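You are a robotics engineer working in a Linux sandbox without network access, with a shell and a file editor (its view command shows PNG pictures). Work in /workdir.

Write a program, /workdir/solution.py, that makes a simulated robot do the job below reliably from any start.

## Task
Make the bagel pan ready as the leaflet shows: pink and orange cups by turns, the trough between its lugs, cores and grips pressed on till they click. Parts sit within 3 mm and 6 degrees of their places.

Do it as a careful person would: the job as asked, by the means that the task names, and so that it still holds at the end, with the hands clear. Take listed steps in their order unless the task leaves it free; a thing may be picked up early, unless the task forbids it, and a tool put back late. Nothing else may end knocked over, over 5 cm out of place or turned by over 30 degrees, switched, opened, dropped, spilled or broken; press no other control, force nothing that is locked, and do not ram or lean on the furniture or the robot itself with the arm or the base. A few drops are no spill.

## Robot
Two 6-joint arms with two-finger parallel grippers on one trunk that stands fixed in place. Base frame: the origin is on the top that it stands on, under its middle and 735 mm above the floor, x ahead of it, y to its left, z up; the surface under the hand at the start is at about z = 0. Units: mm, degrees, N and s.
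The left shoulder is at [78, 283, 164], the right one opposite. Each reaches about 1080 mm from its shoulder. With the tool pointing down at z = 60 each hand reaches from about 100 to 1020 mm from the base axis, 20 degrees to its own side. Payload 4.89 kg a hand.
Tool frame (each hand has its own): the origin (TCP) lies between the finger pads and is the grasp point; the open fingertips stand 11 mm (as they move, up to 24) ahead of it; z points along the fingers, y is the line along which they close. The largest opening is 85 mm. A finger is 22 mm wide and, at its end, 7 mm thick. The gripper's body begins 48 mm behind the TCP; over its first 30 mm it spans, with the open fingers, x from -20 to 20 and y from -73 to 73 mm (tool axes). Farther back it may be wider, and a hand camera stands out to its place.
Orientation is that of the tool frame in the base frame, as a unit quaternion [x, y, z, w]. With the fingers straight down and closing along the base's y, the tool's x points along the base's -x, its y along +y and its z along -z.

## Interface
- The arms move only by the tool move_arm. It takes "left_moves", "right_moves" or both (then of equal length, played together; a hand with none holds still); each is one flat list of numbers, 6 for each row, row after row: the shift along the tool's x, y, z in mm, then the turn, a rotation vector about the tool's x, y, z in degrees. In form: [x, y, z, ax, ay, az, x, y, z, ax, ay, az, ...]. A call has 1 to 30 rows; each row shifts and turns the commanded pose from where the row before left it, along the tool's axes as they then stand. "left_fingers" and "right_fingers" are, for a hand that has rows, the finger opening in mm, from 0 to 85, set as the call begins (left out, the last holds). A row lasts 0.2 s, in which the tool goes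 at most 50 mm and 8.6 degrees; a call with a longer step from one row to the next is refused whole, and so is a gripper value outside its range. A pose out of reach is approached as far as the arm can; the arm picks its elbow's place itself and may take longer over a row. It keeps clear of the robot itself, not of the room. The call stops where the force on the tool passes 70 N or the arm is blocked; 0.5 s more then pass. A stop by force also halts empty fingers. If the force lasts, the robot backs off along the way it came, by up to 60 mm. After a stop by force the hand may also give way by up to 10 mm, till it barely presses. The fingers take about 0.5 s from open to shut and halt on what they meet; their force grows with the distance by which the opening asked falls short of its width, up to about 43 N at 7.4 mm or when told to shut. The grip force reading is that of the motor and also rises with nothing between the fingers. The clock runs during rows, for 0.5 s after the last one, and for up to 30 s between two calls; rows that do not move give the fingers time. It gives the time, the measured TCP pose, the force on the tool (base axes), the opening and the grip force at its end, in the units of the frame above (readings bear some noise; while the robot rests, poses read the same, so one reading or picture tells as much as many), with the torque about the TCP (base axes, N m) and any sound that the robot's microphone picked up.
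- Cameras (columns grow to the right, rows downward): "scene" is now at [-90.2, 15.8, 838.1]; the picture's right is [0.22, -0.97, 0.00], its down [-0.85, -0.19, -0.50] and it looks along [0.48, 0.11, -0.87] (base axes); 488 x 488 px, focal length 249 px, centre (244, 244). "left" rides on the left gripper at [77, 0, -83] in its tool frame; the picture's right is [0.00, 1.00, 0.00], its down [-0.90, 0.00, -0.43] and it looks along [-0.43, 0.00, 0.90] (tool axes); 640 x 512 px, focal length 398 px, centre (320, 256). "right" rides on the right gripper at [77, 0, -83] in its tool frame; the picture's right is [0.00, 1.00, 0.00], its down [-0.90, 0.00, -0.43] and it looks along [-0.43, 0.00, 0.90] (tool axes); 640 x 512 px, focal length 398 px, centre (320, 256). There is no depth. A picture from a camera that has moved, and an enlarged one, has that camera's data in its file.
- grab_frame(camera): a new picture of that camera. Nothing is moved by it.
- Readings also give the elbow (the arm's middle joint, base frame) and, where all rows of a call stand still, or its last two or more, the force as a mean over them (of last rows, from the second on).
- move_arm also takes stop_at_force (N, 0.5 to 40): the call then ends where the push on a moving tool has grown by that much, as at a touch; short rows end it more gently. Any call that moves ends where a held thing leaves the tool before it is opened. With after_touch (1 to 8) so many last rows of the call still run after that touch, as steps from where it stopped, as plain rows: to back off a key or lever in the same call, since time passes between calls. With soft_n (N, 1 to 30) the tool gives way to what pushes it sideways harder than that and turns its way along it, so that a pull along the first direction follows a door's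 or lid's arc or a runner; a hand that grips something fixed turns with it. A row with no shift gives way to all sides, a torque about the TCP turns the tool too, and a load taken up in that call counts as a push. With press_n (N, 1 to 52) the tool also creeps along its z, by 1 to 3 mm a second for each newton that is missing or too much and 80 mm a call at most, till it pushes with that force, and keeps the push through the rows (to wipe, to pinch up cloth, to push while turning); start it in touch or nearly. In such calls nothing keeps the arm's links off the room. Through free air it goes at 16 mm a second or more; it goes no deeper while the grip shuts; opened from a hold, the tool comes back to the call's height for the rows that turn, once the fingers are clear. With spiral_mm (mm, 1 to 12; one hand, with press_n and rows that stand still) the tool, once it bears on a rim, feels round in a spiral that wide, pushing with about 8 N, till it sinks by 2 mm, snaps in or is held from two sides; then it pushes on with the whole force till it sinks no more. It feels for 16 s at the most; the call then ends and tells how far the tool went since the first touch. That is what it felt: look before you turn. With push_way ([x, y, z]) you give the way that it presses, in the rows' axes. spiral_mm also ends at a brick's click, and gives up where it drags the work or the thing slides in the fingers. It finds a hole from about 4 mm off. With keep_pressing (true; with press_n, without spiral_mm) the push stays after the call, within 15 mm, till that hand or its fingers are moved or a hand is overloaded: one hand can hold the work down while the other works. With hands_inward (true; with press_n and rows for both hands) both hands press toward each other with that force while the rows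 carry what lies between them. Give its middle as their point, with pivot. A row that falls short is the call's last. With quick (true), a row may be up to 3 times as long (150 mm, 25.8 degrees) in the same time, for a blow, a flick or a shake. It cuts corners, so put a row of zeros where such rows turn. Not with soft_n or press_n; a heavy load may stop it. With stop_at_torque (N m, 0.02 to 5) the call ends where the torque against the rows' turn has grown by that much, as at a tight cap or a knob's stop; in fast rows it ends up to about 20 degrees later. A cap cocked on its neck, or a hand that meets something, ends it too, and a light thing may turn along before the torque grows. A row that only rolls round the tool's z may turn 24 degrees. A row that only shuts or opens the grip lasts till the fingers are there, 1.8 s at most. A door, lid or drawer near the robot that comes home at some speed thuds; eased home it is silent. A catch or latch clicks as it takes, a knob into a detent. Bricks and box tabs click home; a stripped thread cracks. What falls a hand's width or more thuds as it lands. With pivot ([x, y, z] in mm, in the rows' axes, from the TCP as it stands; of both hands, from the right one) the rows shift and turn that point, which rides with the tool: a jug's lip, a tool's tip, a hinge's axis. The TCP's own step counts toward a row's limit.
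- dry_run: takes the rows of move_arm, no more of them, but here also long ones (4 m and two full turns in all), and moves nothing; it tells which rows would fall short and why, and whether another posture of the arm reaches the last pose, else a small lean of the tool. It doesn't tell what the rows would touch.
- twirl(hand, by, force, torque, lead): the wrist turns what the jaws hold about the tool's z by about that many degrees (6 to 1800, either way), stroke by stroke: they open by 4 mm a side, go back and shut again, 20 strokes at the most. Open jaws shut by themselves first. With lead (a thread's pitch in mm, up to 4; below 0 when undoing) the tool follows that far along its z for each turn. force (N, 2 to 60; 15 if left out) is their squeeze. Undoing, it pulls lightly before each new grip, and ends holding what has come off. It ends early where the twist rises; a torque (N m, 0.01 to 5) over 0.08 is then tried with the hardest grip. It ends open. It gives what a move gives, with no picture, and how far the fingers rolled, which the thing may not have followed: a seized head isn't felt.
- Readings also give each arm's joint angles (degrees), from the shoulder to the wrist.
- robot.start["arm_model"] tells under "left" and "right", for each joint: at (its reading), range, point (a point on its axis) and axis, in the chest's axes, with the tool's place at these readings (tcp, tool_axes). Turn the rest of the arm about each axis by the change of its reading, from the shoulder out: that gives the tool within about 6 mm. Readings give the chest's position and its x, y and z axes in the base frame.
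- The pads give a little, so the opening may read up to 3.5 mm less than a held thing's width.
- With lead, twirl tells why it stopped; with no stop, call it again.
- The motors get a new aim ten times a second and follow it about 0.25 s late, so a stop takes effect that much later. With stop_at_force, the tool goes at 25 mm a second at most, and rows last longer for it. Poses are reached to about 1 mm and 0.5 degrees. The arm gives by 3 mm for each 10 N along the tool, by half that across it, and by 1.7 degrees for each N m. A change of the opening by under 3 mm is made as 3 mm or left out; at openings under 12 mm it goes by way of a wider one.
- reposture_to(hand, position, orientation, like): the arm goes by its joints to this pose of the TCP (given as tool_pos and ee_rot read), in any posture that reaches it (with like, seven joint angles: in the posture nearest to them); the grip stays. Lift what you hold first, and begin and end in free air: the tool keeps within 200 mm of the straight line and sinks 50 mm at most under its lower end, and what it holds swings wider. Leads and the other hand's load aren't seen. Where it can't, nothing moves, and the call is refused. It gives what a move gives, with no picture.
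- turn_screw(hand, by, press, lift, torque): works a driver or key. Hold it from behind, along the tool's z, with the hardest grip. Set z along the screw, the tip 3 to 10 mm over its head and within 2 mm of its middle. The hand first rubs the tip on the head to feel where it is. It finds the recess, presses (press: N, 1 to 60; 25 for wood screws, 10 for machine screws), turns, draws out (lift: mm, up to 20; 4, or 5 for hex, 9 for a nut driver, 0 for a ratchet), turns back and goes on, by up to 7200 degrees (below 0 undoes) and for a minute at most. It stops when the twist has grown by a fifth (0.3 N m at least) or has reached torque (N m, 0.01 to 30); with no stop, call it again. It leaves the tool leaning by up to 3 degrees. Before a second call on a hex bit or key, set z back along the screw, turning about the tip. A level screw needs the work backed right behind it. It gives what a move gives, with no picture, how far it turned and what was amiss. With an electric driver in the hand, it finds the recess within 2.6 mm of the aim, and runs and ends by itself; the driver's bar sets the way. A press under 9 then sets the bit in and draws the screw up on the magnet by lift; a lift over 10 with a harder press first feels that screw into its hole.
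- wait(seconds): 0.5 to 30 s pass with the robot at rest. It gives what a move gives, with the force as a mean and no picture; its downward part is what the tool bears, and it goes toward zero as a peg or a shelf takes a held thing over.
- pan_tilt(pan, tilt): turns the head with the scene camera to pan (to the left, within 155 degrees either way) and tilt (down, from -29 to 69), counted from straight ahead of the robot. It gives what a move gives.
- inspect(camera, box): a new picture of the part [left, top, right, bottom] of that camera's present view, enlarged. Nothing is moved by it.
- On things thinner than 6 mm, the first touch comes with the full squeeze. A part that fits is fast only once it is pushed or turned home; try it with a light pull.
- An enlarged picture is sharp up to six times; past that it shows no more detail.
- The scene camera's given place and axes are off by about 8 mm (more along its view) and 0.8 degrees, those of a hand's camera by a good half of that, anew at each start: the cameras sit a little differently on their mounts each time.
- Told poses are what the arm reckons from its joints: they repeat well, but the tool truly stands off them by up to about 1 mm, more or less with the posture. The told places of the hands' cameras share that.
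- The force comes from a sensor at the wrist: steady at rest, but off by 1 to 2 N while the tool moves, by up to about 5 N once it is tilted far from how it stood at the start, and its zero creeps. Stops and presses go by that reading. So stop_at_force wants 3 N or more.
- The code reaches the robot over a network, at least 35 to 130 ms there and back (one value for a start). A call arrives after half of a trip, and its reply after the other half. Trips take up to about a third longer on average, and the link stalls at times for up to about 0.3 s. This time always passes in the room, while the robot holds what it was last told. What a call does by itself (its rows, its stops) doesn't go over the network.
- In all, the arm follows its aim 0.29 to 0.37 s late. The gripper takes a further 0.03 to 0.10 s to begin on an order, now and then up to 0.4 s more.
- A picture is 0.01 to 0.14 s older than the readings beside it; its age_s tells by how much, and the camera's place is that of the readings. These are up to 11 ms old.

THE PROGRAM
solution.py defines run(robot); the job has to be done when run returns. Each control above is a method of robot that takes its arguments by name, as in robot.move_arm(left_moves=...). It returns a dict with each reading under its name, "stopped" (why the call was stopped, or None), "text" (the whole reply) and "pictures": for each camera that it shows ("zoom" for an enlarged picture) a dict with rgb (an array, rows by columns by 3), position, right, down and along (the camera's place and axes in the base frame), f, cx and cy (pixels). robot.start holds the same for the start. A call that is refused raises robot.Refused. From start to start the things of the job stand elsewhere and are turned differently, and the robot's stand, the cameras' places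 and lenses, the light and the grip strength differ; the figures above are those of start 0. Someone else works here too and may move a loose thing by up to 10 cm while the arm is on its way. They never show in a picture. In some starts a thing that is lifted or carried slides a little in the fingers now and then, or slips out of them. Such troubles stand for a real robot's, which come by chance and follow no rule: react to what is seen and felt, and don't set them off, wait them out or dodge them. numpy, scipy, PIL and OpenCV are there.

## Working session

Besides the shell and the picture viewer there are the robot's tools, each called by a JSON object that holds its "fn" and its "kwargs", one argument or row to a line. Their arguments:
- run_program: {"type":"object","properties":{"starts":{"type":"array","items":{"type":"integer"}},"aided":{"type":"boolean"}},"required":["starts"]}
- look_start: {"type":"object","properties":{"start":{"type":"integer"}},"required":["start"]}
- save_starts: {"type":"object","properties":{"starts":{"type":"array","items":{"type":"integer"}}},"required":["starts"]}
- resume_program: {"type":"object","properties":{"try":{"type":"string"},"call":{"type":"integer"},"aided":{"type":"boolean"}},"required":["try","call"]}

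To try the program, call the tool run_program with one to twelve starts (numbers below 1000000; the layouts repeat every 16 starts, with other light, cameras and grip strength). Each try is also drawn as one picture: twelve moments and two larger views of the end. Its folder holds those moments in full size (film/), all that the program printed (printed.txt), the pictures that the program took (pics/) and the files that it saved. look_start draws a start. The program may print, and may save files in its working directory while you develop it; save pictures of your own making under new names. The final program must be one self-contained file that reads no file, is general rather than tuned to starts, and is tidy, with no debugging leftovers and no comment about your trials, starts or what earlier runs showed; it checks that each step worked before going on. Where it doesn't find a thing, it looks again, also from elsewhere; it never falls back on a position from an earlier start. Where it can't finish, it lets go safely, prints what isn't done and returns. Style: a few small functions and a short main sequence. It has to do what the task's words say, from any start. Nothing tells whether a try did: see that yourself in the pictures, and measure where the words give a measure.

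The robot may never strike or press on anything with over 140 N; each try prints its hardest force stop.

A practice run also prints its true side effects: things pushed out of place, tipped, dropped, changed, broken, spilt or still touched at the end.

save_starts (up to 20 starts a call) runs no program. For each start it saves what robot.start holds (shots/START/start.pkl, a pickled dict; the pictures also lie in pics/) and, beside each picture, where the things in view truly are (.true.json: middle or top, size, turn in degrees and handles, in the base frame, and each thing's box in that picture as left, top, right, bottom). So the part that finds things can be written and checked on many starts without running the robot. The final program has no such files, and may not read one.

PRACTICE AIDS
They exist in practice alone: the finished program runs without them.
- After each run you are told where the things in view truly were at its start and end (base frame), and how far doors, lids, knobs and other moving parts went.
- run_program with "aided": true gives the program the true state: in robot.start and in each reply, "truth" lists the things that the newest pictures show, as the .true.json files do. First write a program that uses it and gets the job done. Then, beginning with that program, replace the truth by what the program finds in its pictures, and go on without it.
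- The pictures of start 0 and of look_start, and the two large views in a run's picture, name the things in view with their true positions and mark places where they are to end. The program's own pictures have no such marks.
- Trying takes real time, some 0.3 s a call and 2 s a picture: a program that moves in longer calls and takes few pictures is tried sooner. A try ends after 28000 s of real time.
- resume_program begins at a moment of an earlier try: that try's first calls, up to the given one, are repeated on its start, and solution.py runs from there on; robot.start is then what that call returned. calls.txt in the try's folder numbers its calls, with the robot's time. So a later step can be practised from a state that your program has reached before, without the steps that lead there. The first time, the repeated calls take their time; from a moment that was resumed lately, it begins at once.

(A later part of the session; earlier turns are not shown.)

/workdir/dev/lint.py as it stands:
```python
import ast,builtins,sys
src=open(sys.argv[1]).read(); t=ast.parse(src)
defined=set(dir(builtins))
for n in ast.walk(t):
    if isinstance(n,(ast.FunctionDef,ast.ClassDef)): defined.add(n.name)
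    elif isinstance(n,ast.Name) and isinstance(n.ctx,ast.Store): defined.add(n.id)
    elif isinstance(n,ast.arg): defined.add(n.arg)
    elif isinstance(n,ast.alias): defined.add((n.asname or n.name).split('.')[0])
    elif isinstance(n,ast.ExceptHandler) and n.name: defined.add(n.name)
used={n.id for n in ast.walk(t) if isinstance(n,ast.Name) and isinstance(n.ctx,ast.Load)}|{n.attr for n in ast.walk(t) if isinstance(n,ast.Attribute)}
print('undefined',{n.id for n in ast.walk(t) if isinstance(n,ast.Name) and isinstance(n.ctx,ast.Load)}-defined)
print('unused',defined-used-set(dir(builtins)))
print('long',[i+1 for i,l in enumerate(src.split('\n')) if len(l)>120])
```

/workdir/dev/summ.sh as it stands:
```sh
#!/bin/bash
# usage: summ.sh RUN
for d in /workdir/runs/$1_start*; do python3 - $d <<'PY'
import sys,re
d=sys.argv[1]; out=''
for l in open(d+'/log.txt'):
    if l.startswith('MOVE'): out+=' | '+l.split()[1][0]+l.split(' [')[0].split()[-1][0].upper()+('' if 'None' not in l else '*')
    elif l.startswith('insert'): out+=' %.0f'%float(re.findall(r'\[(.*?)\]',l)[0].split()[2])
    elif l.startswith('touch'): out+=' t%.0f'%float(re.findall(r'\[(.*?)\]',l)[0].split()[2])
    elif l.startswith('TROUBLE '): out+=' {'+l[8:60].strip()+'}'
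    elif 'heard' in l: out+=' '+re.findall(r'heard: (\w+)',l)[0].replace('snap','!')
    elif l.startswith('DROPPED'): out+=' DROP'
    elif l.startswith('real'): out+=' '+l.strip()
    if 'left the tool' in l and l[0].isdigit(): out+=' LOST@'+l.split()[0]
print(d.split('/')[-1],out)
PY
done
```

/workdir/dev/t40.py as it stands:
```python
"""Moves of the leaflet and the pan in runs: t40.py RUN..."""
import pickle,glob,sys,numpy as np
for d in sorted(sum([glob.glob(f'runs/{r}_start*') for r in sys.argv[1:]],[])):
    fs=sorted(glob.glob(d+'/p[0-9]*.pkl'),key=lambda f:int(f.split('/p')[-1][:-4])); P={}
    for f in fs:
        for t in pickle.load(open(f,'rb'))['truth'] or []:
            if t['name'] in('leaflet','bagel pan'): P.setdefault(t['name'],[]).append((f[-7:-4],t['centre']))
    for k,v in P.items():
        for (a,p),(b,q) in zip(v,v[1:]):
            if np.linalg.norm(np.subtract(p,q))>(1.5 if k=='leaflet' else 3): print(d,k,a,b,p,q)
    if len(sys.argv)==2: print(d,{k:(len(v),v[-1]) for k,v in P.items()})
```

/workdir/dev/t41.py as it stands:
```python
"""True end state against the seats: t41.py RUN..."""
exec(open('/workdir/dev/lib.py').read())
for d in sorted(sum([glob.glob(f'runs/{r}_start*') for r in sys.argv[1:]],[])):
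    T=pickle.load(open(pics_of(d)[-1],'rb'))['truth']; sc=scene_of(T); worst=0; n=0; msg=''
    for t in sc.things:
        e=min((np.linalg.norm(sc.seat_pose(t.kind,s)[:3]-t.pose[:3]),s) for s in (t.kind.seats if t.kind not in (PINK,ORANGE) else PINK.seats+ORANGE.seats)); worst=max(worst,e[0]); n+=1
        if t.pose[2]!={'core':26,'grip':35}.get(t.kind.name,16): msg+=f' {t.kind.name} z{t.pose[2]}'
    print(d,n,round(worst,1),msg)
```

```bash
cd /workdir && cp final_043.py solution.py && md5sum solution.py && python3 dev/lint.py solution.py; wc solution.py; dev/summ.sh 044 | tail -60; python3 dev/t41.py 044 | tail -40; python3 dev/t40.py 044 x | tail -30
```

```text
8e98ba64c606cd68543246ea94c4991d  solution.py
undefined set()
unused {'run', '_', '__init__'}
long []
 1531  9448 74774 solution.py
044_start196  | tR 0 | pL {the pink cup is not where it was} | pL 17 | pL 19 | pL 18 | oL 18 | oL 18 | oL 17 | cR ! 0 | cR ! -0 | cR ! 0 | cR ! 0 | cR ! -0 | cR* | cR* | cR ! 1 | gR ! -0 | gR ! 0 real 1142 cpu 40
044_start198  | tR -0 | pL 17 | pL 18 | pL 17 | oL 17 | oL 17 | oL 17 | cR ! 0 | cR ! 0 | cR ! 2 | cR ! 0 | cL* | cL ! -1 | cR* | cR ! 0 | gR ! -0 | gR ! 0 real 1093 cpu 36
044_start199  | tR 0 | pL 18 | pL 17 | pL 17 | oL 18 | oL 17 | oL 17 | cR ! 1 | cR ! 1 | cR ! 1 | cR ! 1 | cR* | cR ! 1 | cR* | cR ! 2 | gR ! 4 | gR* | gR* | gR ! 0 real 1246 cpu 40
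044_start201  | tR 0 | pL 17 | pL 17 | pL 17 | oL 17 | oL 17 | oL 18 | cR ! 0 | cR ! 0 | cR {the core is not where it was} | cR ! -0 | cR* | cR ! 1 | cR* | cR ! 0 | cR* | cR* | cR ! -0 | gR ! 2 | gR* | gR* | gR ! 0 real 1487 cpu 44
044_start203  | tR 0 | pL 17 | pL 18 | pL 17 | oL 18 | oL 18 | oL 17 | cR ! 0 | cR ! 0 | cR ! -0 | cR ! -0 | cR* | cR* | cR ! 0 | cR* LOST@342 {stopped in row 5 (right hand): the held thing left t} | cR* | cR ! 0 | gR ! -0 | gL* | gR ! 0 real 1259 cpu 43
044_start207  | tR 7 6 7 0 | pL 17 | pL 17 | pL 18 | oL 17 | oL 19 | oL 18 | cR ! 0 | cR ! -0 | cR ! 0 | cR ! 0 | cR* | cR ! 0 | cR* | cR ! -0 | gR ! 0 | gR* | gR* | gR ! 0 real 1281 cpu 43
044_start208  | tR {the fingers did not get hold of the trough} | tR 0 | pL 17 | pL 17 | pL 17 | oL 18 | oL 17 | oL 17 | cL ! 0 | cR ! 0 | cR ! 1 | cR ! 0 | cR ! 0 | cR* | cR ! 1 | gR ! -0 | gR ! 0 real 1162 cpu 39
044_start209  | tR 6 7 7 -0 | pL 17 | pL 17 | pL 17 | oL 18 | oL 17 | oL 17 | cR 12 15 ! -1 | cR ! -0 | cR ! -2 | cR ! 0 | cR* | cR ! 1 | cR* | cR ! -1 | gR ! 0 | gR* | gR LOST@405 {a part could not be carried to its place} | gR ! 0 real 1322 cpu 41
044_start212  | tR {the fingers did not get hold of the trough} | tR {the trough is not where it was} | tR 0 | pL 17 | pL 17 | pL 17 | oL 17 | oL 18 | oL 18 | cR ! 0 | cR ! 0 | cR ! -0 | cR ! -0 | cR ! -1 | cR* | cR* | cR ! 0 | gR ! -1 | gR ! -0 real 1214 cpu 43
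044_start213  | tR {the trough is not where it was} | tR 7 7 7 0 | pL 17 | pL 18 | pL 17 | oL 17 | oL 17 | oL 18 | cR ! 3 | cR ! -1 | cR ! -0 | cR ! 0 | cR ! 0 | cR* | cR ! 1 | gR ! -0 | gR ! 0 real 1136 cpu 37
044_start214  | tR {the trough is not where it was} | tR 7 6 0 | pL 18 | pL 18 | pL 17 | oL 17 | oL 17 | oL 17 | cR ! 0 | cR ! 0 | cR ! 0 | cR ! 0 | cL* | cR ! 0 | cR* | cR ! 0 | gR ! -0 | gR ! 0 real 1143 cpu 39
044_start215  | tR 0 | pL 17 | pL 17 | pL 18 | oL 18 | oL 17 | oL 17 | cR ! 0 | cR ! 0 | cR ! 0 | cR ! -0 | cR* | cR ! 0 | cR* | cR ! 0 | gR ! -0 | gR* | gR* | gR ! -0 real 1188 cpu 39
runs/044_start196 15 2.1 
runs/044_start198 15 1.2 
runs/044_start199 15 1.7 
runs/044_start201 15 1.5 
runs/044_start203 15 1.6 
runs/044_start207 15 1.2 
runs/044_start208 15 1.6 
runs/044_start209 15 1.8 
runs/044_start212 15 1.6 
runs/044_start213 15 1.9 
runs/044_start214 15 1.6 
runs/044_start215 15 1.5 
```

{"fn": "run_program", "kwargs": {
  "starts": [216,217,218,219,220,221,222,223,224,225,226,227]
}}

```text
start 216: the program ran to its end; ended at 585 s after 422 calls; force stops 0; side effects: none; picture: runs/045_start216/film.png
truly, at the start (base frame, mm): bagel pan middle [341.0, 11.0, 20.0], turned 90.0 degrees; pink ring cup middle [213.0, 252.0, 12.0], turned -69.0 degrees; orange ring cup middle [373.0, 233.0, 12.0], turned -106.0 degrees; pink ring cup middle [401.0, 325.0, 12.0], turned -92.0 degrees; orange ring cup middle [230.0, 351.0, 12.0], turned -95.0 degrees; pink ring cup middle [497.0, 188.0, 12.0], turned -91.0 degrees; orange ring cup middle [600.0, 314.0, 12.0], turned -56.0 degrees; steam trough middle [429.0, -300.0, 12.0], turned -82.0 degrees; handle grip middle [463.0, -181.0, 13.0], turned -103.0 degrees; handle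 grip middle [523.0, -263.0, 9.0], turned 170.0 degrees; leaflet middle [644.0, 6.0, 133.0], turned -89.0 degrees
truly, at the end (base frame, mm): bagel pan middle [341.0, 11.0, 20.0], turned 90.0 degrees; pink ring cup middle [280.0, -77.0, 16.0], turned -55.0 degrees; orange ring cup middle [400.0, -78.0, 16.0], turned -130.0 degrees; pink ring cup middle [282.0, 99.0, 16.0], turned -92.0 degrees; orange ring cup middle [281.0, 11.0, 16.0], turned -107.0 degrees; pink ring cup middle [401.0, 10.0, 16.0], turned -93.0 degrees; orange ring cup middle [401.0, 99.0, 16.0], turned -55.0 degrees; steam trough middle [341.0, 11.0, 16.0], turned -91.0 degrees; centre core middle [400.0, -78.0, 26.0], turned -77.0 degrees; centre core middle [280.0, -77.0, 26.0], turned -122.0 degrees; handle grip middle [342.0, 157.0, 35.0], turned -91.0 degrees; handle grip middle [339.0, -136.0, 35.0], turned -90.0 degrees

start 217: the program ran to its end; ended at 628 s after 420 calls; force stops 0; side effects: none; picture: runs/045_start217/film.png
truly, at the start (base frame, mm): bagel pan middle [274.0, 105.0, 20.0], turned -81.0 degrees; orange ring cup middle [315.0, 325.0, 12.0], turned -97.0 degrees; pink ring cup middle [344.0, 444.0, 12.0], turned -75.0 degrees; pink ring cup middle [407.0, 328.0, 12.0], turned -29.0 degrees; orange ring cup middle [448.0, 456.0, 12.0], turned -84.0 degrees; steam trough middle [384.0, -210.0, 12.0], turned -96.0 degrees; centre core middle [242.0, -223.0, 10.0], turned 103.0 degrees; centre core middle [297.0, -291.0, 10.0], turned 128.0 degrees; handle grip middle [447.0, -76.0, 9.0], turned -16.0 degrees; handle grip middle [556.0, -133.0, 13.0], turned -106.0 degrees; leaflet middle [595.0, 177.0, 133.0], turned -89.0 degrees
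truly, at the end (base frame, mm): bagel pan middle [274.0, 105.0, 20.0], turned -81.0 degrees; pink ring cup middle [202.0, 182.0, 16.0], turned -84.0 degrees; orange ring cup middle [320.0, 202.0, 16.0], turned -110.0 degrees; pink ring cup middle [229.0, 9.0, 16.0], turned -51.0 degrees; orange ring cup middle [215.0, 96.0, 16.0], turned 166.0 degrees; pink ring cup middle [334.0, 114.0, 16.0], turned -32.0 degrees; orange ring cup middle [347.0, 28.0, 16.0], turned -98.0 degrees; steam trough middle [275.0, 105.0, 16.0], turned -81.0 degrees; centre core middle [334.0, 114.0, 26.0], turned -125.0 degrees; centre core middle [347.0, 27.0, 26.0], turned -80.0 degrees; handle grip middle [252.0, 250.0, 35.0], turned 99.0 degrees; handle grip middle [297.0, -40.0, 35.0], turned -81.0 degrees; leaflet middle [595.0, 177.0, 133.0], turned -89.0 degrees

start 218: the program ran to its end; ended at 516 s after 377 calls; force stops 0; side effects: none; picture: runs/045_start218/film.png
truly, at the start (base frame, mm): bagel pan middle [326.0, 50.0, 20.0], turned -118.0 degrees; pink ring cup middle [240.0, 280.0, 12.0], turned -89.0 degrees; orange ring cup middle [377.0, 279.0, 12.0], turned -94.0 degrees; pink ring cup middle [393.0, 376.0, 12.0], turned -89.0 degrees; orange ring cup middle [254.0, 394.0, 12.0], turned 42.0 degrees; pink ring cup middle [471.0, 290.0, 12.0], turned -87.0 degrees; orange ring cup middle [504.0, 405.0, 12.0], turned -77.0 degrees; steam trough middle [405.0, -227.0, 12.0], turned -91.0 degrees; centre core middle [260.0, -274.0, 17.0], turned -55.0 degrees; centre core middle [339.0, -317.0, 10.0], turned -26.0 degrees; handle grip middle [537.0, -209.0, 13.0], turned -110.0 degrees; handle grip middle [411.0, -333.0, 13.0],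 turned -82.0 degrees; leaflet middle [632.0, 100.0, 133.0], turned -90.0 degrees
truly, at the end (base frame, mm): bagel pan middle [326.0, 53.0, 20.0], turned -118.0 degrees; pink ring cup middle [232.0, 4.0, 16.0], turned -87.0 degrees; orange ring cup middle [337.0, -53.0, 16.0], turned -99.0 degrees; pink ring cup middle [315.0, 159.0, 16.0], turned -90.0 degrees; orange ring cup middle [273.0, 81.0, 16.0], turned 43.0 degrees; pink ring cup middle [380.0, 24.0, 16.0], turned -99.0 degrees; orange ring cup middle [421.0, 102.0, 16.0], turned -78.0 degrees; steam trough middle [326.0, 52.0, 16.0], turned -118.0 degrees; centre core middle [379.0, 24.0, 26.0], turned -113.0 degrees; centre core middle [421.0, 102.0, 26.0], turned -109.0 degrees; handle grip middle [395.0, 182.0, 35.0], turned -118.0 degrees; handle grip middle [257.0, -76.0, 35.0], turned -118.0 degrees; leaflet middle [632.0, 100.0, 133.0], turned -90.0 degrees

start 219: the program ran to its end; ended at 639 s after 471 calls; force stops 0; side effects: none; picture: runs/045_start219/film.png
truly, at the start (base frame, mm): bagel pan middle [200.0, -46.0, 20.0], turned -90.0 degrees; pink ring cup middle [172.0, 178.0, 12.0], turned -114.0 degrees; orange ring cup middle [259.0, 179.0, 12.0], turned -90.0 degrees; pink ring cup middle [289.0, 284.0, 12.0], turned -97.0 degrees; orange ring cup middle [190.0, 305.0, 12.0], turned -65.0 degrees; pink ring cup middle [365.0, 112.0, 12.0], turned -68.0 degrees; orange ring cup middle [381.0, 325.0, 12.0], turned -70.0 degrees; steam trough middle [298.0, -355.0, 12.0], turned -96.0 degrees; centre core middle [68.0, -202.0, 10.0], turned -94.0 degrees; centre core middle [53.0, -273.0, 17.0], turned -113.0 degrees; handle grip middle [415.0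, -285.0, 9.0], turned 16.0 degrees; handle grip middle [357.0, -225.0, 13.0], turned -89.0 degrees; leaflet middle [542.0, -5.0, 133.0], turned -89.0 degrees
truly, at the end (base frame, mm): bagel pan middle [200.0, -45.0, 20.0], turned -90.0 degrees; pink ring cup middle [139.0, 42.0, 16.0], turned -130.0 degrees; orange ring cup middle [259.0, 43.0, 16.0], turned -59.0 degrees; pink ring cup middle [141.0, -134.0, 16.0], turned -83.0 degrees; orange ring cup middle [140.0, -46.0, 16.0], turned -65.0 degrees; pink ring cup middle [260.0, -45.0, 16.0], turned -65.0 degrees; orange ring cup middle [261.0, -133.0, 16.0], turned -40.0 degrees; steam trough middle [200.0, -45.0, 16.0], turned -90.0 degrees; centre core middle [261.0, -133.0, 26.0], turned -98.0 degrees; handle grip middle [199.0, 101.0, 35.0], turned 90.0 degrees; handle grip middle [201.0, -192.0, 35.0], turned -89.0 degrees

start 220: the program ran to its end; ended at 644 s after 444 calls; force stops 0; side effects: none; picture: runs/045_start220/film.png
truly, at the start (base frame, mm): bagel pan middle [215.0, 83.0, 20.0], turned -88.0 degrees; orange ring cup middle [218.0, 286.0, 12.0], turned -99.0 degrees; pink ring cup middle [302.0, 395.0, 12.0], turned -98.0 degrees; pink ring cup middle [348.0, 293.0, 12.0], turned -89.0 degrees; orange ring cup middle [396.0, 433.0, 12.0], turned 160.0 degrees; steam trough middle [315.0, -203.0, 12.0], turned -96.0 degrees; centre core middle [131.0, -167.0, 10.0], turned -53.0 degrees; centre core middle [139.0, -252.0, 10.0], turned -116.0 degrees; centre core middle [213.0, -232.0, 17.0], turned -115.0 degrees; centre core middle [244.0, -329.0, 17.0], turned -115.0 degrees; handle grip middle [481.0, -168.0, 13.0], turned -114.0 degrees; handle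 grip middle [397.0, -216.0, 13.0], turned -98.0 degrees; leaflet middle [516.0, 116.0, 133.0], turned -89.0 degrees
truly, at the end (base frame, mm): bagel pan middle [216.0, 83.0, 20.0], turned -88.0 degrees; pink ring cup middle [152.0, 169.0, 16.0], turned -99.0 degrees; orange ring cup middle [272.0, 173.0, 16.0], turned -67.0 degrees; pink ring cup middle [159.0, -7.0, 16.0], turned -84.0 degrees; orange ring cup middle [156.0, 81.0, 16.0], turned -62.0 degrees; pink ring cup middle [276.0, 85.0, 16.0], turned -92.0 degrees; orange ring cup middle [279.0, -3.0, 16.0], turned -175.0 degrees; steam trough middle [216.0, 84.0, 16.0], turned -88.0 degrees; centre core middle [156.0, 81.0, 26.0], turned 134.0 degrees; centre core middle [152.0, 169.0, 26.0], turned -71.0 degrees; centre core middle [272.0, 173.0, 26.0], turned -132.0 degrees; centre core middle [279.0, -3.0, 26.0], turned -100.0 degrees; centre core middle [275.0, 85.0, 26.0], turned -81.0 degrees; centre core middle [159.0, -7.0, 26.0], turned -111.0 degrees; handle grip middle [221.0, -63.0, 35.0], turned -88.0 degrees; handle grip middle [210.0, 229.0, 35.0], turned -88.0 degrees

start 221: the program ran to its end; ended at 517 s after 383 calls; force stops 0; side effects: none; picture: runs/045_start221/film.png
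truly, at the start (base frame, mm): bagel pan middle [322.0, 104.0, 20.0], turned 54.0 degrees; pink ring cup middle [227.0, 332.0, 12.0], turned -91.0 degrees; orange ring cup middle [345.0, 342.0, 12.0], turned -94.0 degrees; pink ring cup middle [390.0, 442.0, 12.0], turned -82.0 degrees; orange ring cup middle [214.0, 450.0, 12.0], turned -66.0 degrees; pink ring cup middle [467.0, 336.0, 12.0], turned -88.0 degrees; orange ring cup middle [579.0, 430.0, 12.0], turned -123.0 degrees; steam trough middle [416.0, -164.0, 12.0], turned -110.0 degrees; centre core middle [215.0, -104.0, 17.0], turned -107.0 degrees; centre core middle [165.0, -119.0, 17.0], turned -58.0 degrees; centre core middle [288.0, -217.0, 17.0], turned -107.0 degrees; centre core middle [300.0, -135.0, 17.0], turned -99.0 degrees; centre core middle [352.0, -115.0, 17.0], turned -71.0 degrees; centre core middle [247.0, -164.0, 10.0], turned 12.0 degrees; handle grip middle [501.0, -155.0, 13.0], turned -99.0 degrees; handle grip middle [444.0, -272.0, 13.0], turned -111.0 degrees
truly, at the end (base frame, mm): bagel pan middle [321.0, 103.0, 20.0], turned 54.0 degrees; pink ring cup middle [222.0, 66.0, 16.0], turned -92.0 degrees; orange ring cup middle [319.0, -4.0, 16.0], turned -157.0 degrees; pink ring cup middle [324.0, 209.0, 16.0], turned -97.0 degrees; orange ring cup middle [272.0, 138.0, 16.0], turned -68.0 degrees; pink ring cup middle [370.0, 68.0, 16.0], turned -96.0 degrees; orange ring cup middle [421.0, 140.0, 16.0], turned -139.0 degrees; steam trough middle [322.0, 104.0, 16.0], turned -126.0 degrees; centre core middle [324.0, 210.0, 26.0], turned -150.0 degrees; centre core middle [319.0, -3.0, 26.0], turned -62.0 degrees; centre core middle [370.0, 68.0, 26.0], turned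 -103.0 degrees; centre core middle [421.0, 140.0, 26.0], turned -70.0 degrees; centre core middle [221.0, 66.0, 26.0], turned 143.0 degrees; handle grip middle [407.0, 222.0, 35.0], turned -126.0 degrees; handle grip middle [236.0, -16.0, 35.0], turned -126.0 degrees; leaflet middle [634.0, 108.0, 133.0], turned -94.0 degrees

start 222: the program ran to its end; ended at 546 s after 390 calls; force stops 0; side effects: none; picture: runs/045_start222/film.png
truly, at the start (base frame, mm): bagel pan middle [330.0, -56.0, 20.0], turned -124.0 degrees; pink ring cup middle [275.0, 175.0, 12.0], turned -93.0 degrees; orange ring cup middle [356.0, 174.0, 12.0], turned 91.0 degrees; pink ring cup middle [406.0, 305.0, 12.0], turned -83.0 degrees; orange ring cup middle [184.0, 223.0, 12.0], turned -109.0 degrees; pink ring cup middle [466.0, 187.0, 12.0], turned -83.0 degrees; orange ring cup middle [550.0, 293.0, 12.0], turned -120.0 degrees; steam trough middle [420.0, -344.0, 12.0], turned -92.0 degrees; handle grip middle [499.0, -283.0, 13.0], turned -95.0 degrees; handle grip middle [503.0, -380.0, 9.0], turned -146.0 degrees; leaflet middle [623.0, -21.0, 133.0], turned -91.0 degrees
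truly, at the end (base frame, mm): bagel pan middle [331.0, -54.0, 20.0], turned -123.0 degrees; pink ring cup middle [233.0, -95.0, 16.0], turned -108.0 degrees; orange ring cup middle [332.0, -160.0, 16.0], turned 89.0 degrees; pink ring cup middle [329.0, 53.0, 16.0], turned -98.0 degrees; orange ring cup middle [281.0, -21.0, 16.0], turned -73.0 degrees; pink ring cup middle [382.0, -87.0, 16.0], turned -98.0 degrees; orange ring cup middle [430.0, -13.0, 16.0], turned 178.0 degrees; steam trough middle [331.0, -53.0, 16.0], turned -123.0 degrees; centre core middle [329.0, 53.0, 26.0], turned -125.0 degrees; centre core middle [333.0, -160.0, 26.0], turned -119.0 degrees; centre core middle [381.0, -87.0, 26.0], turned -50.0 degrees; handle grip middle [411.0, 69.0, 35.0], turned -123.0 degrees; handle grip middle [251.0, -176.0, 35.0], turned -123.0 degrees

start 223: the program ran to its end; ended at 610 s after 432 calls; force stops 0; side effects: none; picture: runs/045_start223/film.png
truly, at the start (base frame, mm): bagel pan middle [380.0, -27.0, 20.0], turned -92.0 degrees; pink ring cup middle [183.0, 88.0, 12.0], turned -88.0 degrees; orange ring cup middle [352.0, 177.0, 12.0], turned -90.0 degrees; pink ring cup middle [407.0, 309.0, 12.0], turned -95.0 degrees; orange ring cup middle [263.0, 317.0, 12.0], turned -120.0 degrees; pink ring cup middle [448.0, 181.0, 12.0], turned -88.0 degrees; orange ring cup middle [509.0, 278.0, 12.0], turned -95.0 degrees; steam trough middle [403.0, -355.0, 12.0], turned -93.0 degrees; centre core middle [412.0, -236.0, 10.0], turned -89.0 degrees; centre core middle [256.0, -352.0, 10.0], turned -11.0 degrees; centre core middle [448.0, -232.0, 17.0], turned -79.0 degrees; handle grip middle [483.0, -280.0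, 13.0], turned -98.0 degrees; handle grip middle [579.0, -323.0, 9.0], turned -89.0 degrees; leaflet middle [621.0, -11.0, 133.0], turned -94.0 degrees
truly, at the end (base frame, mm): bagel pan middle [380.0, -27.0, 20.0], turned -92.0 degrees; pink ring cup middle [317.0, -113.0, 16.0], turned -104.0 degrees; orange ring cup middle [437.0, -117.0, 16.0], turned -50.0 degrees; pink ring cup middle [324.0, 63.0, 16.0], turned -125.0 degrees; orange ring cup middle [320.0, -25.0, 16.0], turned -149.0 degrees; pink ring cup middle [440.0, -29.0, 16.0], turned -90.0 degrees; orange ring cup middle [443.0, 59.0, 16.0], turned -127.0 degrees; steam trough middle [380.0, -27.0, 16.0], turned -92.0 degrees; centre core middle [320.0, -25.0, 26.0], turned 30.0 degrees; centre core middle [436.0, -117.0, 26.0], turned -89.0 degrees; centre core middle [317.0, -112.0, 26.0], turned 98.0 degrees; centre core middle [440.0, -29.0, 26.0], turned -93.0 degrees; centre core middle [443.0, 59.0, 26.0], turned -75.0 degrees; handle grip middle [385.0, 120.0, 35.0], turned -92.0 degrees; handle grip middle [374.0, -173.0, 35.0], turned 88.0 degrees

start 224: the program ran to its end; ended at 552 s after 408 calls; force stops 0; side effects: none; picture: runs/045_start224/film.png
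truly, at the start (base frame, mm): bagel pan middle [328.0, 120.0, 20.0], turned -89.0 degrees; orange ring cup middle [292.0, 346.0, 12.0], turned 108.0 degrees; pink ring cup middle [383.0, 471.0, 12.0], turned -90.0 degrees; pink ring cup middle [424.0, 325.0, 12.0], turned -93.0 degrees; orange ring cup middle [558.0, 445.0, 12.0], turned -92.0 degrees; steam trough middle [406.0, -175.0, 12.0], turned -80.0 degrees; centre core middle [304.0, -105.0, 17.0], turned -119.0 degrees; centre core middle [212.0, -107.0, 10.0], turned 176.0 degrees; centre core middle [183.0, -250.0, 17.0], turned -112.0 degrees; centre core middle [469.0, 1.0, 17.0], turned -114.0 degrees; centre core middle [286.0, -179.0, 17.0], turned -68.0 degrees; centre core middle [345.0, -126.0, 17.0], turned -87.0 degrees; handle grip middle [565.0, -137.0, 13.0], turned -69.0 degrees; handle grip middle [575.0, -196.0, 13.0], turned -99.0 degrees; leaflet middle [622.0, 121.0, 133.0], turned -95.0 degrees
truly, at the end (base frame, mm): bagel pan middle [328.0, 121.0, 20.0], turned -89.0 degrees; pink ring cup middle [267.0, 209.0, 16.0], turned -102.0 degrees; orange ring cup middle [268.0, 121.0, 16.0], turned 136.0 degrees; pink ring cup middle [269.0, 33.0, 16.0], turned -90.0 degrees; orange ring cup middle [387.0, 210.0, 16.0], turned 51.0 degrees; pink ring cup middle [388.0, 122.0, 16.0], turned -91.0 degrees; orange ring cup middle [390.0, 34.0, 16.0], turned -104.0 degrees; steam trough middle [328.0, 121.0, 16.0], turned -89.0 degrees; centre core middle [388.0, 122.0, 26.0], turned -121.0 degrees; centre core middle [267.0, 209.0, 26.0], turned 29.0 degrees; centre core middle [269.0, 33.0, 26.0], turned -126.0 degrees; centre core middle [268.0, 121.0, 26.0], turned -114.0 degrees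; centre core middle [387.0, 210.0, 26.0], turned -94.0 degrees; centre core middle [389.0, 34.0, 26.0], turned -88.0 degrees; handle grip middle [330.0, -25.0, 35.0], turned -89.0 degrees; handle grip middle [326.0, 268.0, 35.0], turned -89.0 degrees

start 225: the program ran to its end; ended at 604 s after 421 calls; force stops 0; side effects: none; picture: runs/045_start225/film.png
truly, at the start (base frame, mm): bagel pan middle [327.0, -31.0, 20.0], turned -85.0 degrees; pink ring cup middle [221.0, 185.0, 12.0], turned -72.0 degrees; orange ring cup middle [351.0, 175.0, 12.0], turned -87.0 degrees; pink ring cup middle [410.0, 286.0, 12.0], turned 9.0 degrees; orange ring cup middle [223.0, 305.0, 12.0], turned -104.0 degrees; pink ring cup middle [443.0, 179.0, 12.0], turned -79.0 degrees; orange ring cup middle [550.0, 300.0, 12.0], turned -171.0 degrees; steam trough middle [426.0, -295.0, 12.0], turned -82.0 degrees; centre core middle [174.0, -134.0, 17.0], turned -111.0 degrees; centre core middle [275.0, -325.0, 17.0], turned -91.0 degrees; centre core middle [272.0, -243.0, 17.0], turned -110.0 degrees; centre core middle [324.0, -316.0, 17.0], turned -103.0 degrees; handle grip middle [500.0, -290.0, 13.0], turned -84.0 degrees; handle grip middle [534.0, -353.0, 9.0], turned 58.0 degrees; leaflet middle [624.0, -39.0, 133.0], turned -95.0 degrees
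truly, at the end (base frame, mm): bagel pan middle [327.0, -31.0, 20.0], turned -85.0 degrees; pink ring cup middle [260.0, 52.0, 16.0], turned -88.0 degrees; orange ring cup middle [380.0, 62.0, 16.0], turned -73.0 degrees; pink ring cup middle [274.0, -123.0, 16.0], turned -9.0 degrees; orange ring cup middle [267.0, -35.0, 16.0], turned -103.0 degrees; pink ring cup middle [386.0, -26.0, 16.0], turned -85.0 degrees; orange ring cup middle [394.0, -114.0, 16.0], turned 163.0 degrees; steam trough middle [328.0, -30.0, 16.0], turned -85.0 degrees; centre core middle [394.0, -114.0, 26.0], turned -111.0 degrees; centre core middle [267.0, -35.0, 26.0], turned 101.0 degrees; centre core middle [274.0, -123.0, 26.0], turned -100.0 degrees; centre core middle [380.0, 62.0, 26.0], turned -113.0 degrees; centre core middle [260.0, 52.0, 26.0], turned 73.0 degrees; centre core middle [387.0, -26.0, 26.0], turned -105.0 degrees; handle grip middle [339.0, -177.0, 35.0], turned -85.0 degrees; handle grip middle [315.0, 115.0, 35.0], turned 95.0 degrees

start 226: the program ran to its end; ended at 691 s after 485 calls; force stops 0; side effects: none; picture: runs/045_start226/film.png
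truly, at the start (base frame, mm): bagel pan middle [235.0, 30.0, 20.0], turned 12.0 degrees; pink ring cup middle [180.0, 229.0, 12.0], turned -83.0 degrees; orange ring cup middle [328.0, 239.0, 12.0], turned -94.0 degrees; pink ring cup middle [358.0, 345.0, 12.0], turned -87.0 degrees; orange ring cup middle [241.0, 367.0, 12.0], turned -101.0 degrees; pink ring cup middle [437.0, 224.0, 12.0], turned -85.0 degrees; orange ring cup middle [525.0, 277.0, 12.0], turned -104.0 degrees; steam trough middle [379.0, -269.0, 12.0], turned -90.0 degrees; centre core middle [243.0, -200.0, 17.0], turned -112.0 degrees; handle grip middle [440.0, -208.0, 9.0], turned 161.0 degrees; handle grip middle [536.0, -299.0, 13.0], turned -91.0 degrees; leaflet middle [588.0, 0.0, 133.0], turned -90.0 degrees
truly, at the end (base frame, mm): bagel pan middle [235.0, 30.0, 20.0], turned 12.0 degrees; pink ring cup middle [136.0, 71.0, 16.0], turned -99.0 degrees; orange ring cup middle [223.0, 89.0, 16.0], turned -144.0 degrees; pink ring cup middle [247.0, -29.0, 16.0], turned -145.0 degrees; orange ring cup middle [161.0, -47.0, 16.0], turned -141.0 degrees; pink ring cup middle [309.0, 106.0, 16.0], turned -7.0 degrees; orange ring cup middle [333.0, -11.0, 16.0], turned -105.0 degrees; steam trough middle [235.0, 30.0, 16.0], turned -169.0 degrees; centre core middle [247.0, -29.0, 26.0], turned -92.0 degrees; centre core middle [223.0, 89.0, 26.0], turned -108.0 degrees; centre core middle [137.0, 71.0, 26.0], turned 121.0 degrees; centre core middle [309.0, 106.0, 26.0], turned -92.0 degrees; centre core middle [333.0, -11.0, 26.0], turned -103.0 degrees; centre core middle [161.0, -47.0, 26.0], turned -148.0 degrees; handle grip middle [378.0, 59.0, 35.0], turned -168.0 degrees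; handle grip middle [91.0, 0.0, 35.0], turned 12.0 degrees

start 227: the program ran to its end; ended at 794 s after 567 calls; force stops 0; side effects: none; picture: runs/045_start227/film.png
truly, at the start (base frame, mm): bagel pan middle [238.0, 3.0, 20.0], turned -88.0 degrees; pink ring cup middle [57.0, 247.0, 12.0], turned -102.0 degrees; orange ring cup middle [175.0, 230.0, 12.0], turned 22.0 degrees; pink ring cup middle [250.0, 325.0, 12.0], turned -99.0 degrees; orange ring cup middle [153.0, 329.0, 12.0], turned -85.0 degrees; pink ring cup middle [318.0, 221.0, 12.0], turned -100.0 degrees; orange ring cup middle [376.0, 344.0, 12.0], turned -101.0 degrees; steam trough middle [264.0, -281.0, 12.0], turned -97.0 degrees; centre core middle [-4.0, -84.0, 10.0], turned 80.0 degrees; centre core middle [41.0, -167.0, 10.0], turned 170.0 degrees; centre core middle [148.0, -262.0, 17.0], turned -102.0 degrees; handle grip middle [268.0, -181.0, 13.0], turned -106.0 degrees; handle grip middle [442.0, -213.0, 13.0], turned -58.0 degrees; leaflet middle [469.0, 42.0, 133.0], turned -90.0 degrees
truly, at the end (base frame, mm): bagel pan middle [239.0, 3.0, 20.0], turned -88.0 degrees; pink ring cup middle [176.0, 89.0, 16.0], turned -41.0 degrees; orange ring cup middle [295.0, 94.0, 16.0], turned 66.0 degrees; pink ring cup middle [182.0, -87.0, 16.0], turned -84.0 degrees; orange ring cup middle [179.0, 1.0, 16.0], turned -50.0 degrees; pink ring cup middle [298.0, 6.0, 16.0], turned -102.0 degrees; orange ring cup middle [302.0, -82.0, 16.0], turned -107.0 degrees; steam trough middle [238.0, 4.0, 16.0], turned -88.0 degrees; centre core middle [302.0, -82.0, 26.0], turned -176.0 degrees; handle grip middle [244.0, -143.0, 35.0], turned -88.0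 degrees; handle grip middle [233.0, 150.0, 35.0], turned 92.0 degrees; leaflet middle [469.0, 42.0, 133.0], turned -90.0 degrees
```

```bash
cd /workdir && for s in 216 217 218 219 220 221 222 223 224 225 226 227; do echo "$s printed: $(wc -c < runs/045_start$s/printed.txt) bytes: $(head -c 300 runs/045_start$s/printed.txt)"; done; ls runs/045_start219 runs/045_start219/film; ls runs/045_start219/pics | tail -8; cat dev/t42.py; cat mont.py; tail -20 runs/045_start219/calls.txt
```

```text
216 printed: 0 bytes: 
217 printed: 0 bytes: 
218 printed: 0 bytes: 
219 printed: 0 bytes: 
220 printed: 0 bytes: 
221 printed: 0 bytes: 
222 printed: 0 bytes: 
223 printed: 0 bytes: 
224 printed: 0 bytes: 
225 printed: 0 bytes: 
226 printed: 0 bytes: 
227 printed: 0 bytes: 
runs/045_start219:
calls.txt
film
film.png
pics
printed.txt
solution.py

runs/045_start219/film:
00_0s.png
01_24s.png
02_63s.png
03_92s.png
04_116s.png
05_146s.png
06_205s.png
07_257s.png
08_318s.png
09_396s.png
10_552s.png
11_639s.png
494_right.json
494_right.png
503_right.json
503_right.png
510_right.json
510_right.png
513_right.json
513_right.png
"""Pictures before given review pictures: t42.py RUN start:pic ..."""
import glob,os,sys
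from PIL import Image,ImageDraw
ev=[a.split(':') for a in sys.argv[2:]]; W,H=320,256; per=3
sheet=Image.new('RGB',(W*6,H*((len(ev)+1)//2)))
for k,(s,n) in enumerate(ev):
    fs=sorted(glob.glob(f'runs/{sys.argv[1]}_start{s}/pics/*.png'),key=lambda f:int(os.path.basename(f).split('_')[0]))
    fs=[f for f in fs if int(os.path.basename(f).split('_')[0])<int(n)][-per:]
    for i,f in enumerate(fs):
        im=Image.open(f).convert('RGB').resize((W,H)); ImageDraw.Draw(im).text((3,3),s+' '+os.path.basename(f),fill=(255,255,0)); sheet.paste(im,(W*(3*(k%2)+i),H*(k//2)))
sheet.save('pics/a.png')
import sys
from PIL import Image, ImageDraw
out=sys.argv[1]; n=int(sys.argv[2]); fs=sys.argv[3:]
sc=1
if fs[0].startswith('s='): sc=float(fs[0][2:]); fs=fs[1:]
ims=[Image.open(f).convert('RGB') for f in fs]
ims=[i.resize((int(i.width*sc),int(i.height*sc)),Image.LANCZOS) for i in ims]
w=max(i.width for i in ims); h=max(i.height for i in ims)
W=Image.new('RGB',(w*n,h*((len(ims)+n-1)//n)))
d=ImageDraw.Draw(W)
for k,i in enumerate(ims):
    W.paste(i,((k%n)*w,(k//n)*h)); d.text(((k%n)*w+3,(k//n)*h+3),fs[k].split('/')[-1],fill=(255,255,0))
W.save(out)
452 617.2 s move_arm
453 617.3 s dry_run
454 619.6 s move_arm
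455 619.7 s grab_frame
456 621.0 s move_arm
457 624.9 s move_arm
458 626.8 s move_arm
459 628.3 s move_arm
460 629.5 s move_arm
461 631.2 s move_arm
462 631.3 s grab_frame
463 631.5 s dry_run
464 633.4 s move_arm
465 633.5 s grab_frame
466 633.9 s dry_run
467 636.8 s move_arm
468 636.9 s dry_run
469 638.0 s move_arm
470 638.1 s dry_run
471 639.2 s move_arm
```

View /workdir/runs/045_start227/film.png

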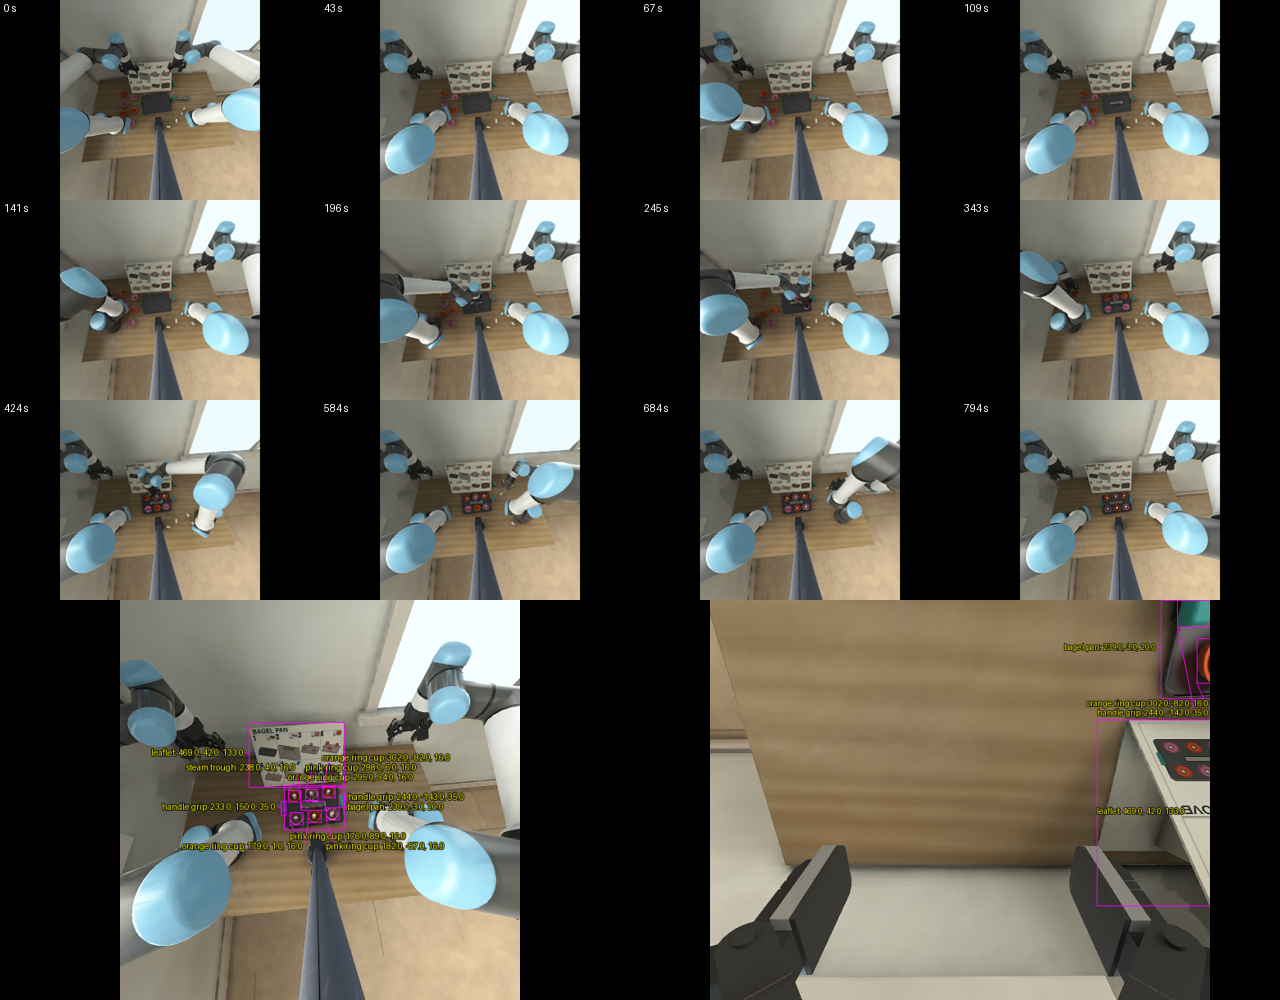

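```bash
cd /workdir && fs=""; for s in 216 217 218 219 220 221 222 223 224 225 226 227; do f=$(ls runs/045_start$s/pics/*.png | sort -t/ -k4 -n | tail -1); cp $f pics/end_$s.png; fs="$fs pics/end_$s.png"; done; python3 mont.py pics/a.png 4 s=0.72 $fs; fs=""; for s in 216 217 218 219 220 221 222 223 224 225 226 227; do f=$(ls runs/045_start$s/pics/*.png | sort -t/ -k4 -n | tail -2 | head -1); cp $f pics/end2_$s.png; fs="$fs pics/end2_$s.png"; done; python3 mont.py pics/b.png 4 s=0.72 $fs
```

```text
(no output)
```

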